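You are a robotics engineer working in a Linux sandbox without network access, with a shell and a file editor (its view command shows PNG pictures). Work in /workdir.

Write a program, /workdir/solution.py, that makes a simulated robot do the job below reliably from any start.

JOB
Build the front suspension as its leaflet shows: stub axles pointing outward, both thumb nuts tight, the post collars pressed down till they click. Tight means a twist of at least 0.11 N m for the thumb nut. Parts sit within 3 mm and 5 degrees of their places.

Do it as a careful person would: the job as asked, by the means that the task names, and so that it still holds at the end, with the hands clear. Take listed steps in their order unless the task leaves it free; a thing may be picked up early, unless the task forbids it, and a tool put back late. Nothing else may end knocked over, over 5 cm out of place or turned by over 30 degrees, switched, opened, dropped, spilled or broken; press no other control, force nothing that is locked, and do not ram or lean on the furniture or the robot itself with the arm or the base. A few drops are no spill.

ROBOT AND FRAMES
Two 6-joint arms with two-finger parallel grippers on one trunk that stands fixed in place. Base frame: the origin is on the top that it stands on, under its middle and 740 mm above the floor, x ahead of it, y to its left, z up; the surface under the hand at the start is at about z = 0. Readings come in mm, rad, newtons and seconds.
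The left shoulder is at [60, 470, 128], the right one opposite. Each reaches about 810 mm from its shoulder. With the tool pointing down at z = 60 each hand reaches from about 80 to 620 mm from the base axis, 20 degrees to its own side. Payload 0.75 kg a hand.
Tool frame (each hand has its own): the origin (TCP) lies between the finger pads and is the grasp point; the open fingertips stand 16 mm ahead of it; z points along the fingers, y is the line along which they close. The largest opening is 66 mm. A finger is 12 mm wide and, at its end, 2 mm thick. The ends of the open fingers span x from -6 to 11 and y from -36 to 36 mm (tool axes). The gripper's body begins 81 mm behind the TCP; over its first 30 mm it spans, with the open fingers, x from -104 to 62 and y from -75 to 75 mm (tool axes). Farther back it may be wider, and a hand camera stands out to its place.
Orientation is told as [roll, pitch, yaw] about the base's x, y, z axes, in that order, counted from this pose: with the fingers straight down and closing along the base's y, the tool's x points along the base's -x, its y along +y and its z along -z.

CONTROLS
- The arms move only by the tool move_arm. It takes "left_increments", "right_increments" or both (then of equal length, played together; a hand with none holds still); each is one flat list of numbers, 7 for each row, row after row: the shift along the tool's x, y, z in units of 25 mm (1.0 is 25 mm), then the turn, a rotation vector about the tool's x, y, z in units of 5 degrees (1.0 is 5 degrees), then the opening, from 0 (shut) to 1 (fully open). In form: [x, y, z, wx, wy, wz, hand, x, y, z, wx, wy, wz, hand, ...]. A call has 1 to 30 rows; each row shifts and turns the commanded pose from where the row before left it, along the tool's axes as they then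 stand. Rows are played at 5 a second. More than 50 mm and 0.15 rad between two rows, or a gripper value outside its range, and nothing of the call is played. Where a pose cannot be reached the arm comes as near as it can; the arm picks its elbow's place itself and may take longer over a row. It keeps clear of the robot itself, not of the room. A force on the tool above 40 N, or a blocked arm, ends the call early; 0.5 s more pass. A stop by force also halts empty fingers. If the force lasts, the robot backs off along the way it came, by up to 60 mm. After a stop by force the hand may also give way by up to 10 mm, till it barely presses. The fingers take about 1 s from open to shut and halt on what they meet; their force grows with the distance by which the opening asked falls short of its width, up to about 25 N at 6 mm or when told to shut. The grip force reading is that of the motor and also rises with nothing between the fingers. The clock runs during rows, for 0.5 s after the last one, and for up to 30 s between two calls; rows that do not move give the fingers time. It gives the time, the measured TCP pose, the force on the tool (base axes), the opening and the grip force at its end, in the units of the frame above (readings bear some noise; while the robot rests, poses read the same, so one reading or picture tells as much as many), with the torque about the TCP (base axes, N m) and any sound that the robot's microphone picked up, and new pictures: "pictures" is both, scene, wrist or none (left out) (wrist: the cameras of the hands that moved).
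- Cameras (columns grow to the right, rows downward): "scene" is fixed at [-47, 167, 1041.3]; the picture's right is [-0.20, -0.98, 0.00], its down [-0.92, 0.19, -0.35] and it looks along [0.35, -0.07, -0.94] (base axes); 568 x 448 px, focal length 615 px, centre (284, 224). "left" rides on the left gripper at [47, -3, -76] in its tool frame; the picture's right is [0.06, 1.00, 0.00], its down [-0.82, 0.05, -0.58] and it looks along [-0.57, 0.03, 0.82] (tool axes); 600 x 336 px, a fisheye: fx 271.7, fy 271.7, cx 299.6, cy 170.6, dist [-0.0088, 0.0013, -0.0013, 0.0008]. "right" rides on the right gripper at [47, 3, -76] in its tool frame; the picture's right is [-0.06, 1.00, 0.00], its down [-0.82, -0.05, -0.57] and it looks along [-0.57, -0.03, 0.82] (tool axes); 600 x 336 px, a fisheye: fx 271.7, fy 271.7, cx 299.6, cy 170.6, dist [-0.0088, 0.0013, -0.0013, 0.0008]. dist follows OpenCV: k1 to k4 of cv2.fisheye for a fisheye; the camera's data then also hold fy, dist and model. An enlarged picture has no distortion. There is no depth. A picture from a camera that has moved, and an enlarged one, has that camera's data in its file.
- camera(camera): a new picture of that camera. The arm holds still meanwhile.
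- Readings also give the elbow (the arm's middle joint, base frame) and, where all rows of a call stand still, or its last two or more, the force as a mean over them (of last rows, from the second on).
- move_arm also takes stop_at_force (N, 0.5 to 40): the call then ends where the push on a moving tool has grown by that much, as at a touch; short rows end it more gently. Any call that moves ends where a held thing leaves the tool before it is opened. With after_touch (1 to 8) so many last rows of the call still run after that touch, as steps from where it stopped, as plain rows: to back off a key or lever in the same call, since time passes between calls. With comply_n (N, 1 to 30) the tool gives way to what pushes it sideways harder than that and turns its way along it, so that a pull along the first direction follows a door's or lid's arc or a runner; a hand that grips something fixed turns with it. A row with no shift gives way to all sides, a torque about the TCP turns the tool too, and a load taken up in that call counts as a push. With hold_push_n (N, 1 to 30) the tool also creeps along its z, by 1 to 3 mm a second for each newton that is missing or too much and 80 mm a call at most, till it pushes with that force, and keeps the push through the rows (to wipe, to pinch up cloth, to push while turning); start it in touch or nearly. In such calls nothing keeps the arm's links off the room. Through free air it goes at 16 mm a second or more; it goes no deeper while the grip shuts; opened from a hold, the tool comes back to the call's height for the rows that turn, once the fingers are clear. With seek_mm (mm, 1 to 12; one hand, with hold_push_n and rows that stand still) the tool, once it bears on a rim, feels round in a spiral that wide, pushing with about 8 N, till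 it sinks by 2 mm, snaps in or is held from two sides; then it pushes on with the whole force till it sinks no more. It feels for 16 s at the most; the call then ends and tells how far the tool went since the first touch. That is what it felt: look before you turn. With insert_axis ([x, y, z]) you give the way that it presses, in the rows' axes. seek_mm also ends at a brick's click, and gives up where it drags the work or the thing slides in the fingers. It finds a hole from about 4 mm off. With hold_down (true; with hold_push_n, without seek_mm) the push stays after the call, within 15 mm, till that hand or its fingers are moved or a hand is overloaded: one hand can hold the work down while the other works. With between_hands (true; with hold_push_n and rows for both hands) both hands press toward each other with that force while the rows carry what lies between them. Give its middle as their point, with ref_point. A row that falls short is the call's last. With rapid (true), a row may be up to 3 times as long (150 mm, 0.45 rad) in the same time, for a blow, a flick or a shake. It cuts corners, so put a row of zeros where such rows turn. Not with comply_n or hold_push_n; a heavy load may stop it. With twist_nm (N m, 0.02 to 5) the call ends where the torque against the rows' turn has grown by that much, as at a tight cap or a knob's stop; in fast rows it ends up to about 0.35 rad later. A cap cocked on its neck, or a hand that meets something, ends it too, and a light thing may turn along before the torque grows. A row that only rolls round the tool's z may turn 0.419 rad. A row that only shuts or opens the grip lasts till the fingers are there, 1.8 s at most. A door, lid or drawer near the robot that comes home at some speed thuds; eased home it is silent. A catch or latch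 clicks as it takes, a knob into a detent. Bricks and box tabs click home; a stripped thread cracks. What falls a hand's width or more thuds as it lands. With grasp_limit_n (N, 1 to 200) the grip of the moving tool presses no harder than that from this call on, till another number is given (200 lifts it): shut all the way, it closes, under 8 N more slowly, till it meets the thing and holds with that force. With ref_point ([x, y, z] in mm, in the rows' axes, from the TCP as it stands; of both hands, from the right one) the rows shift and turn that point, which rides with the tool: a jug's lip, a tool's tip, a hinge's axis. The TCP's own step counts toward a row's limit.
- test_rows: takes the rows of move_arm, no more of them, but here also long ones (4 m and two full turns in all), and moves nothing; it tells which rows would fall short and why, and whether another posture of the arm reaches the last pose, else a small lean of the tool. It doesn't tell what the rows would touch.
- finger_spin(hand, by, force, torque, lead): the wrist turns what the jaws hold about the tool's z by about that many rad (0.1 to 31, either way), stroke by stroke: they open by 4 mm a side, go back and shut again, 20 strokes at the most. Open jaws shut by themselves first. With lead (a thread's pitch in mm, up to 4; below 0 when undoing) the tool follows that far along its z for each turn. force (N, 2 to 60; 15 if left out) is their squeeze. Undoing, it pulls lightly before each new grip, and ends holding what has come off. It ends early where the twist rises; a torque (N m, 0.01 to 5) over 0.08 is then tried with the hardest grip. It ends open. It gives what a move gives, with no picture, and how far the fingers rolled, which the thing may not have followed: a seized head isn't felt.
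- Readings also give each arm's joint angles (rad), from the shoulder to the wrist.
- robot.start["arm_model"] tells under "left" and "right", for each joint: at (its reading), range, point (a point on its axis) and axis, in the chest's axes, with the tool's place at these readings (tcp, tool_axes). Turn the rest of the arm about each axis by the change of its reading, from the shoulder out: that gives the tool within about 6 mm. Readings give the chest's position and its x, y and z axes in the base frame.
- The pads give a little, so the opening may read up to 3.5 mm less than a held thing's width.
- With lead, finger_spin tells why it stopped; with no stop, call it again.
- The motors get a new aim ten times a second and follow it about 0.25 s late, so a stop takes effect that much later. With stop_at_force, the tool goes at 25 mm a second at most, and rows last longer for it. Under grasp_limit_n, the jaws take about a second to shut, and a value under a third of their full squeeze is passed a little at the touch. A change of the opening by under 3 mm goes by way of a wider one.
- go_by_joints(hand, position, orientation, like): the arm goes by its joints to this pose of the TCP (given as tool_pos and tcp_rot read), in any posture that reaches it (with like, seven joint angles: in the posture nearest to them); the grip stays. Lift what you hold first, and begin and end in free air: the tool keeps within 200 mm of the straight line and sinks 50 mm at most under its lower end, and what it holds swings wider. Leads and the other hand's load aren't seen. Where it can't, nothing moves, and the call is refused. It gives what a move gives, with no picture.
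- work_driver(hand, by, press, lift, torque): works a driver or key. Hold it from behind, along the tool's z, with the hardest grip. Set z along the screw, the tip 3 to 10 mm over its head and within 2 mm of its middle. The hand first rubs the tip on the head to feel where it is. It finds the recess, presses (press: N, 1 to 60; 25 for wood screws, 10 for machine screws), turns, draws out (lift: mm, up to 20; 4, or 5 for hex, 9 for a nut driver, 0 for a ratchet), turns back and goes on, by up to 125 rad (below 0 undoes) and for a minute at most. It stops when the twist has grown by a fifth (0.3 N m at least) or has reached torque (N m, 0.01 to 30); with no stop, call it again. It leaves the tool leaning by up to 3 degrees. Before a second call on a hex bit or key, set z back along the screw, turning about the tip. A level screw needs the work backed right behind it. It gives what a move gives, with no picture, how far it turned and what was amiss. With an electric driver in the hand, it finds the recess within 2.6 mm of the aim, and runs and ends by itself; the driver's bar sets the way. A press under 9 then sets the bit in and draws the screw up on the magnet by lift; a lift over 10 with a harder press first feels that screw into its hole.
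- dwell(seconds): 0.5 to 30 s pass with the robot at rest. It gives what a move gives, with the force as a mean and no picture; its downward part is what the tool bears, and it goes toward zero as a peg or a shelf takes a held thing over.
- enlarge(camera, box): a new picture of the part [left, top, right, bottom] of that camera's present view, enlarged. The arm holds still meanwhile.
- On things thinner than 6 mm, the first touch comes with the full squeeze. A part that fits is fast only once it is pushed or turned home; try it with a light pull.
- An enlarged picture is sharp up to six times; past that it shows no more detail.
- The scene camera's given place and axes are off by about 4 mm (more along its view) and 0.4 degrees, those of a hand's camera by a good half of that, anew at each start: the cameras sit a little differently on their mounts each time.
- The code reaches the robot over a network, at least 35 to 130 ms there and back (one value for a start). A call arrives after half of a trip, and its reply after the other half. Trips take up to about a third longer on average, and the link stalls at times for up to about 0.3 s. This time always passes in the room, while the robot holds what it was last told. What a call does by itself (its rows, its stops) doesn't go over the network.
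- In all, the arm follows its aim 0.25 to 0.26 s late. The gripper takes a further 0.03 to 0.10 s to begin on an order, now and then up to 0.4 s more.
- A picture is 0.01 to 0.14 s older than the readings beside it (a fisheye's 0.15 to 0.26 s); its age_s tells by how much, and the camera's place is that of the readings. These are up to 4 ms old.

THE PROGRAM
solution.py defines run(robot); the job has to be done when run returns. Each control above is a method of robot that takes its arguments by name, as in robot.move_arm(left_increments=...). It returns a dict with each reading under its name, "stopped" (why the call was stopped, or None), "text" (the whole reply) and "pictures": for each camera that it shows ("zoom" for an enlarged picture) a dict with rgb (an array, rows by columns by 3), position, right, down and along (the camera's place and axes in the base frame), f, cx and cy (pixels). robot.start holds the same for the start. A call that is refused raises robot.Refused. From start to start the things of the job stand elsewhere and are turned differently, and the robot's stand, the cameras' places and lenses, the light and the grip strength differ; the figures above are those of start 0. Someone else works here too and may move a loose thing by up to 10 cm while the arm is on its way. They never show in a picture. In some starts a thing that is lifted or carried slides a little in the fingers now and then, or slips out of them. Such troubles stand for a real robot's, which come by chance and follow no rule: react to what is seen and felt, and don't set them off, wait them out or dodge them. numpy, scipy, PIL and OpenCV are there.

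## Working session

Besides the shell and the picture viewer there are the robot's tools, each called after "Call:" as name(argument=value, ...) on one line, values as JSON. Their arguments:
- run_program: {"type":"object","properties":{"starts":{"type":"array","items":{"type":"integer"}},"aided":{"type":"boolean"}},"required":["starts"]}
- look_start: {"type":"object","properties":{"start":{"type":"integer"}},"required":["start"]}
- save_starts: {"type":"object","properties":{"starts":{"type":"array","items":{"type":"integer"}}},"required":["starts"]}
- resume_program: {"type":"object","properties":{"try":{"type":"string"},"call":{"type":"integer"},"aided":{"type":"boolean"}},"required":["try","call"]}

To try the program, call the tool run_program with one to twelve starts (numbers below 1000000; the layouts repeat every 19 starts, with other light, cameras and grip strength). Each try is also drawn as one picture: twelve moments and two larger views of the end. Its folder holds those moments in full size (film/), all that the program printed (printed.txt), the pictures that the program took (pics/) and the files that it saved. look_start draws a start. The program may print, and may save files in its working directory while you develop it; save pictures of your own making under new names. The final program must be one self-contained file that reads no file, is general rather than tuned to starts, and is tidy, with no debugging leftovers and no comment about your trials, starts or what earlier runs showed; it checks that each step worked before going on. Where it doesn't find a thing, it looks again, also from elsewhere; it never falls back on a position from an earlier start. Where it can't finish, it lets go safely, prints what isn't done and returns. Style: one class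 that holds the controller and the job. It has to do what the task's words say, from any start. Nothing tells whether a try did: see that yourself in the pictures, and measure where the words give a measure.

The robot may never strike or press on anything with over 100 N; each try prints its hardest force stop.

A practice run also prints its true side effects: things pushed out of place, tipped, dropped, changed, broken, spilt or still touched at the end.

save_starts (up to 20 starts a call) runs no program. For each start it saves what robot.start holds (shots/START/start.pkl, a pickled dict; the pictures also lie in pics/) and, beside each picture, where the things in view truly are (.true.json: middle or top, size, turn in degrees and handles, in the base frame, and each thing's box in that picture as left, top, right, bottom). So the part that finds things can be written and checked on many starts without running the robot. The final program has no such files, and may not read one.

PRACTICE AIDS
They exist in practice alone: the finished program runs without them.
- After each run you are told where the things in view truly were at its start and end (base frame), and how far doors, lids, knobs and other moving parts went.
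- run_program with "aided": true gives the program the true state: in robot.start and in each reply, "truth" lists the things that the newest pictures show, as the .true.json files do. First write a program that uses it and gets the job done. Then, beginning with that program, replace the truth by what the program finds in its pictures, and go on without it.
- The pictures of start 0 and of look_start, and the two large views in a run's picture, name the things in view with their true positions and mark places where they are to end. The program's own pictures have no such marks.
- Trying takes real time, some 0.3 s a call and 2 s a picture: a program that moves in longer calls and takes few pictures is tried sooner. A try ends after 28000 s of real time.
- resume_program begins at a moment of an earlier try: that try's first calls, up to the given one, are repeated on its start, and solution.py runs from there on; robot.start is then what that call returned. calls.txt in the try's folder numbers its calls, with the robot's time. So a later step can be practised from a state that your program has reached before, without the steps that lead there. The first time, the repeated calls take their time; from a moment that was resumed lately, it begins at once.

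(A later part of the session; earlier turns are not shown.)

View /workdir/tmp/pair_b.png

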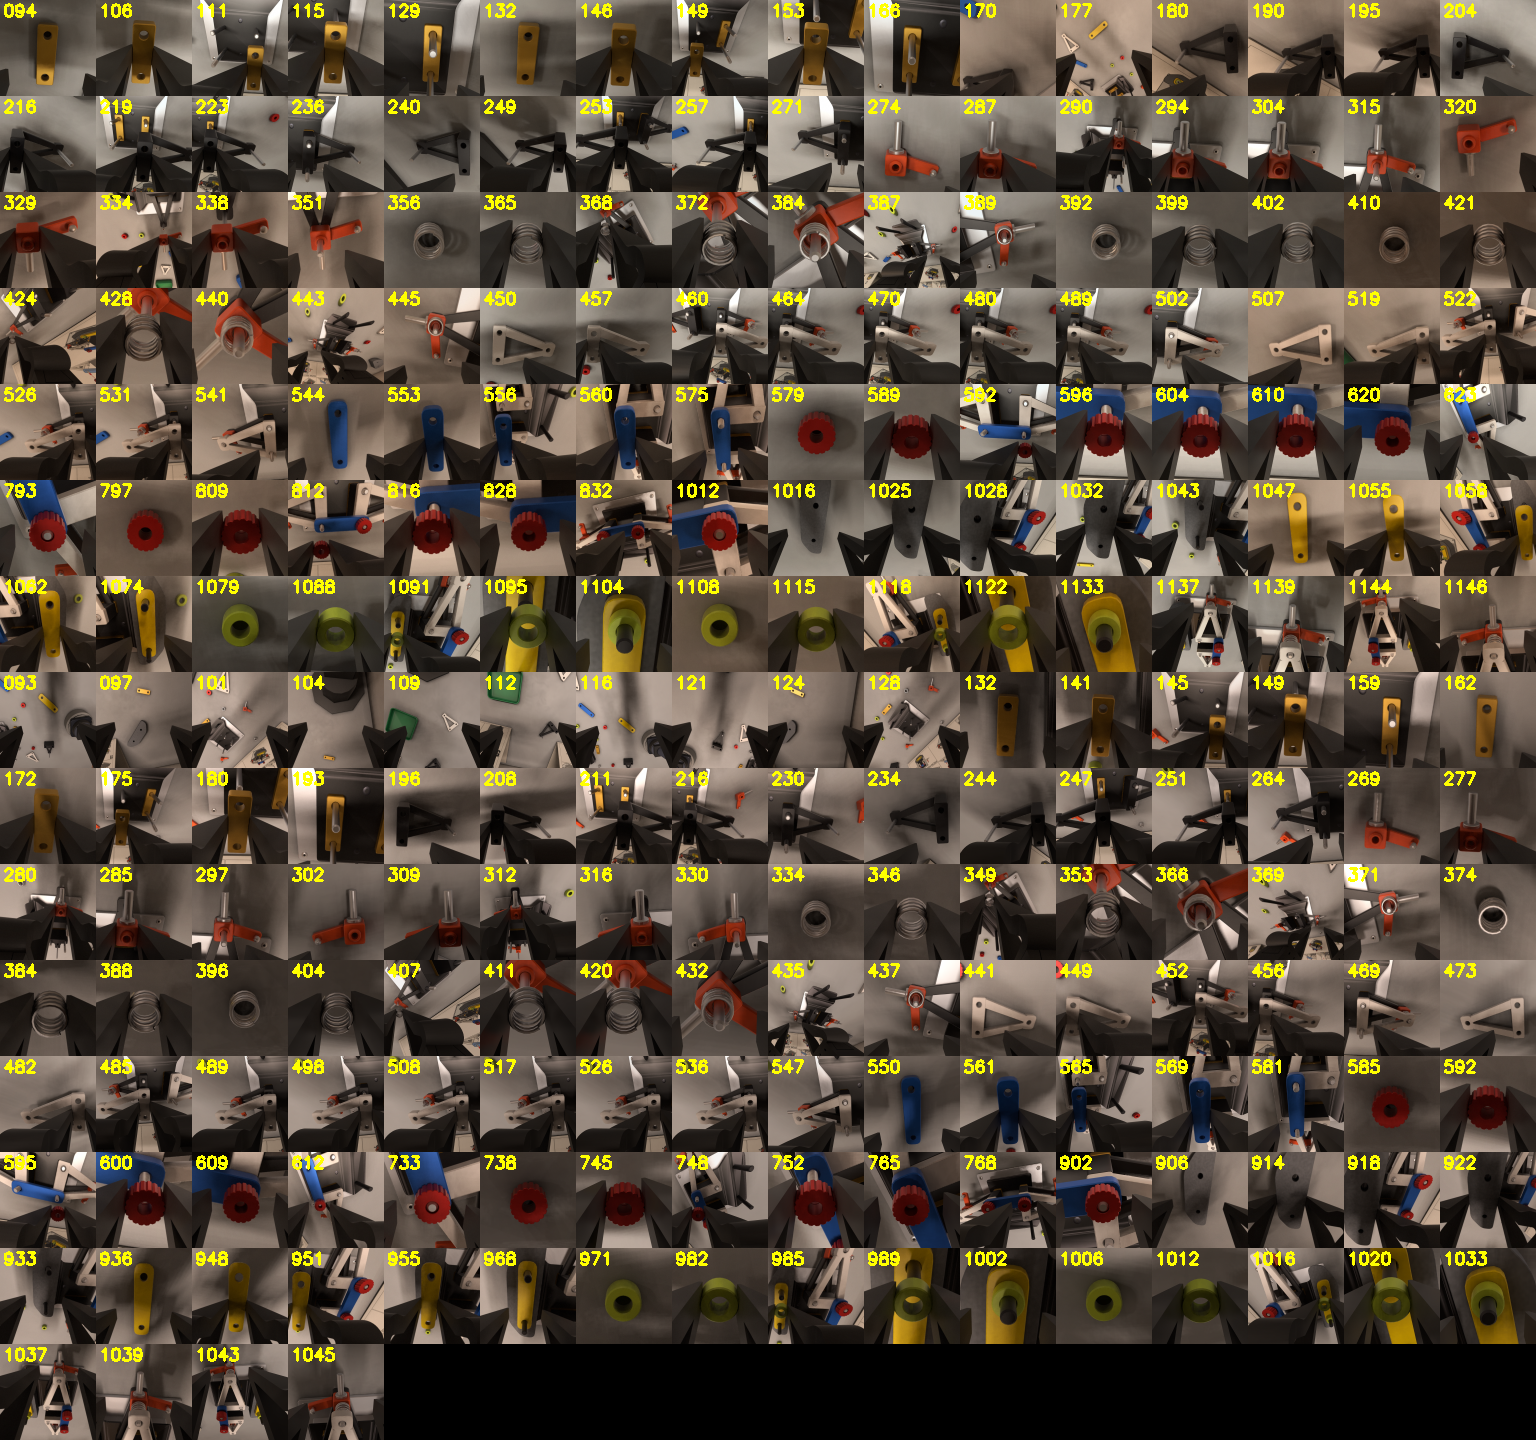

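View /workdir/tmp/pair_c.png

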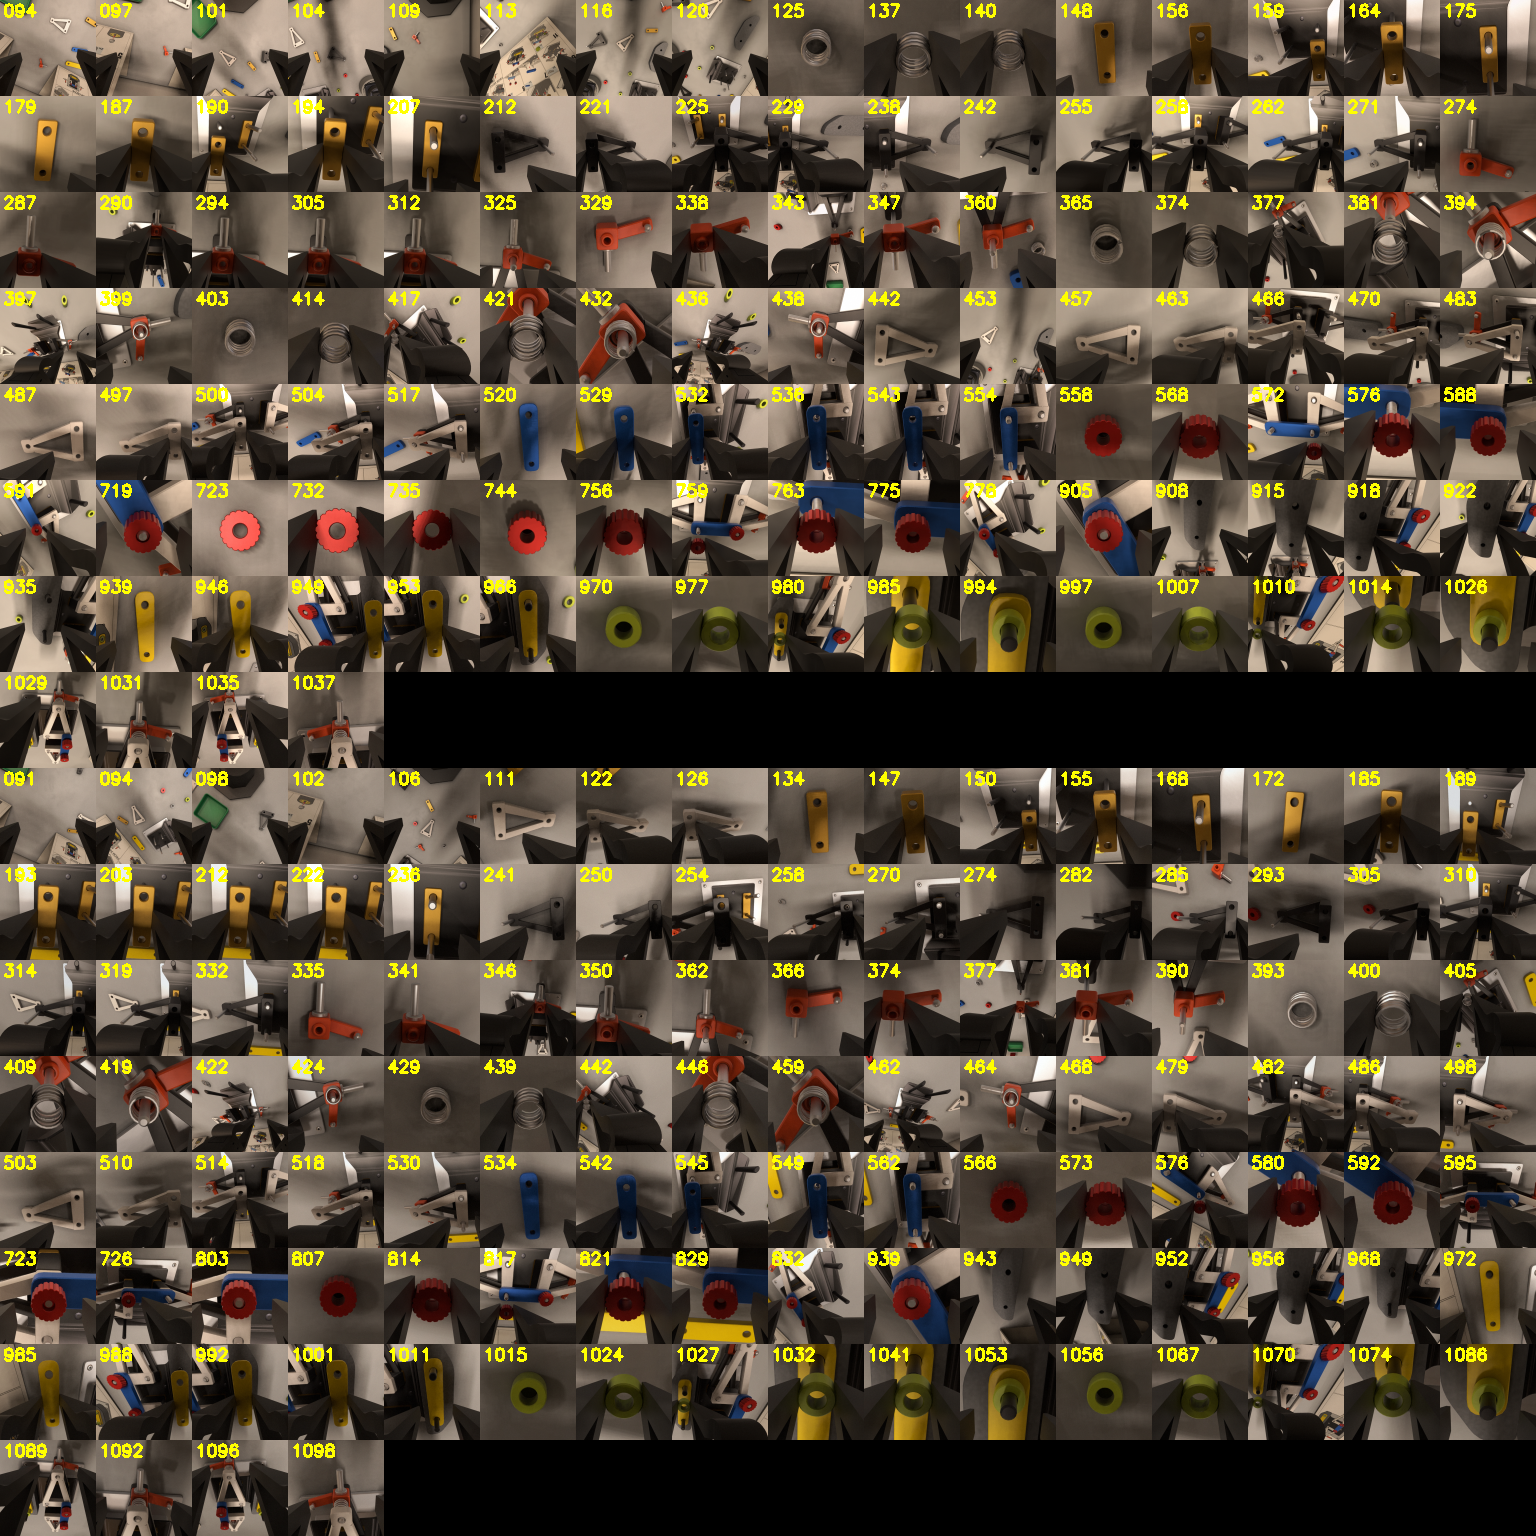

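View /workdir/tmp/pair_d.png

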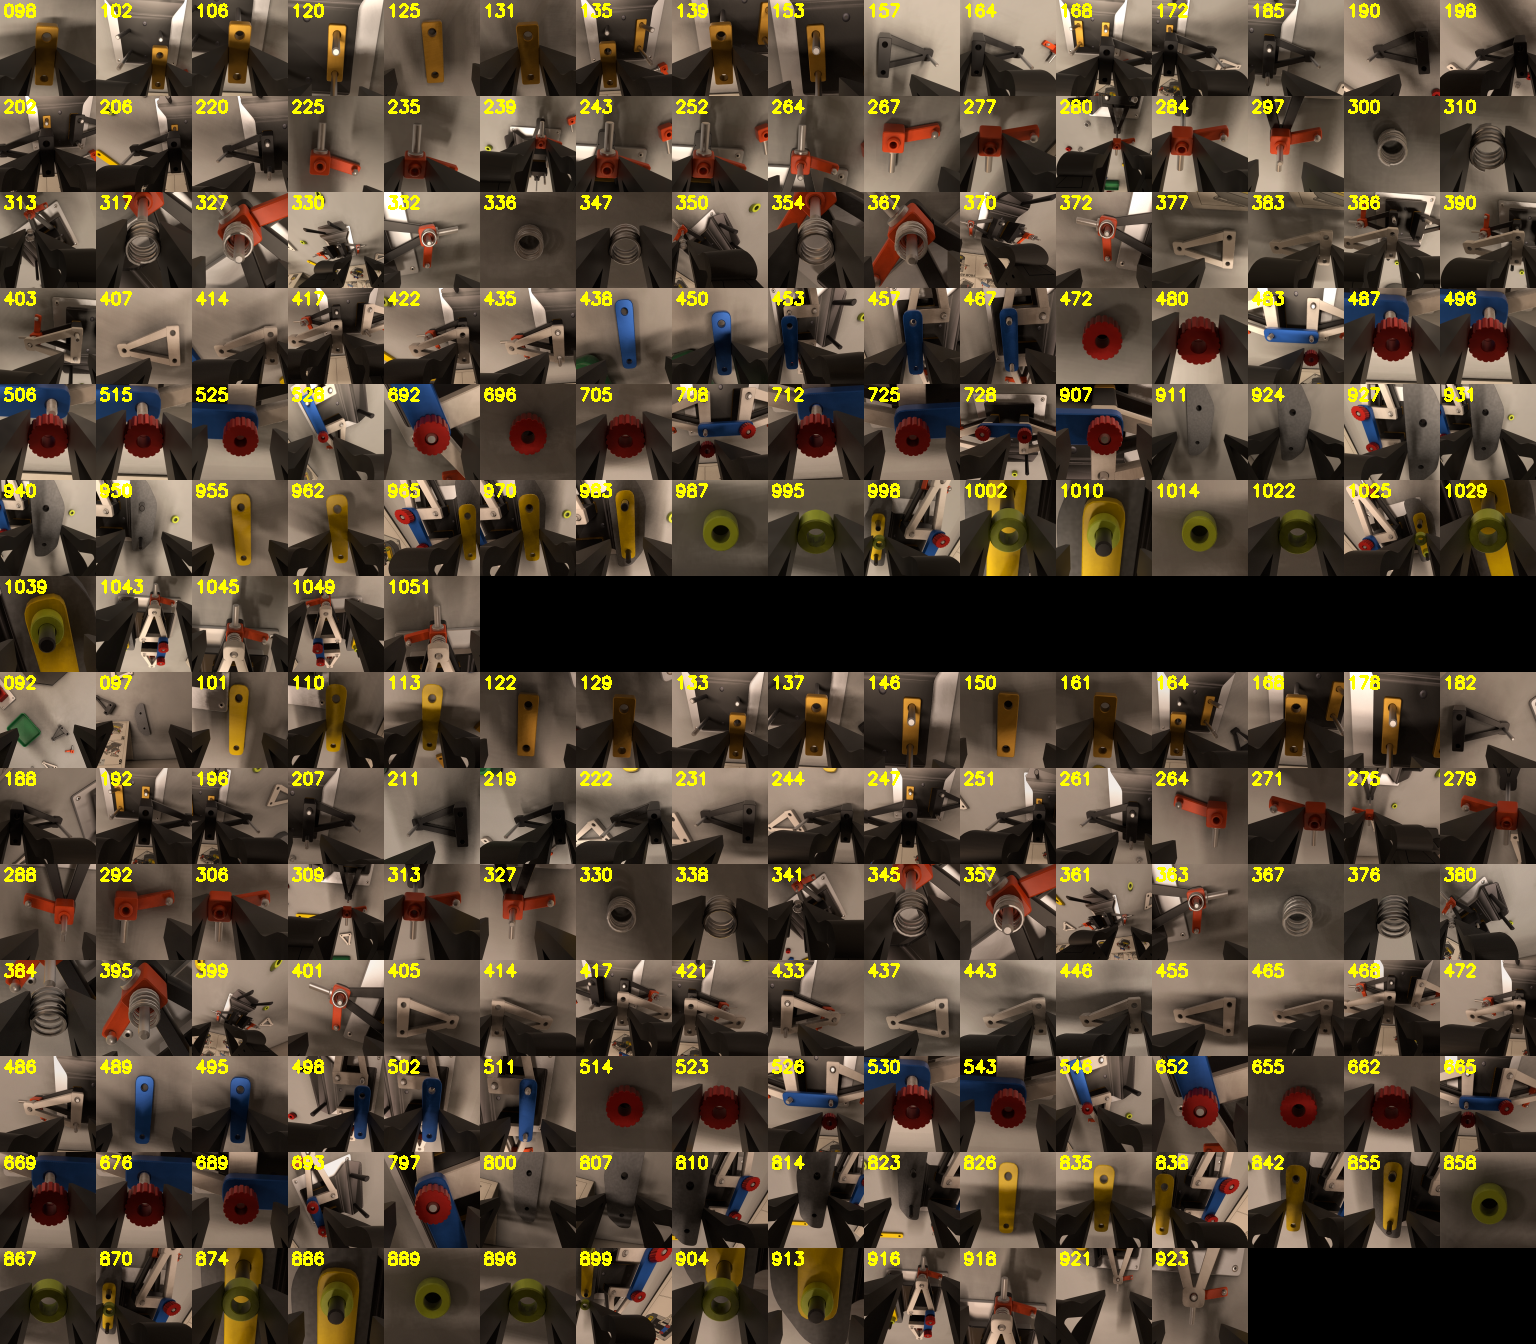

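View /workdir/tmp/pair_e.png

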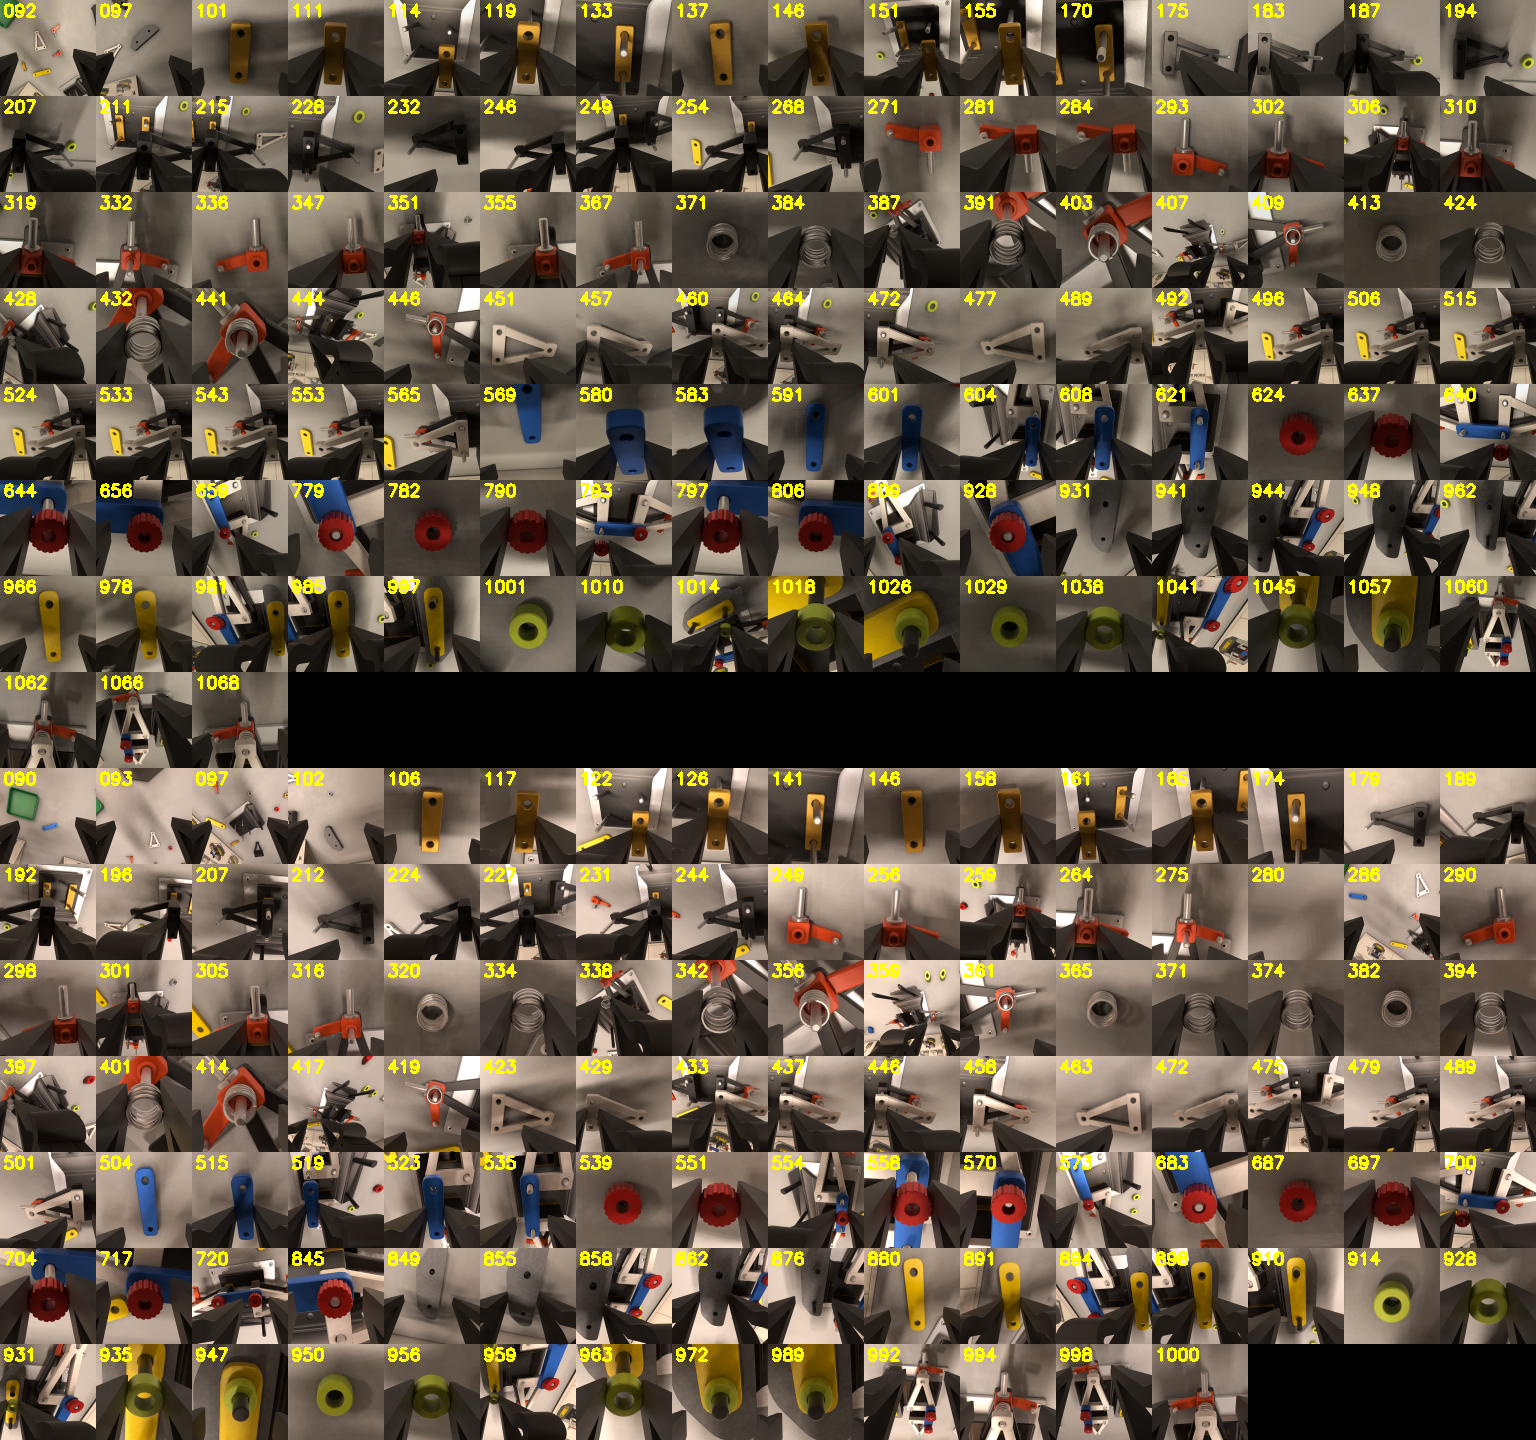

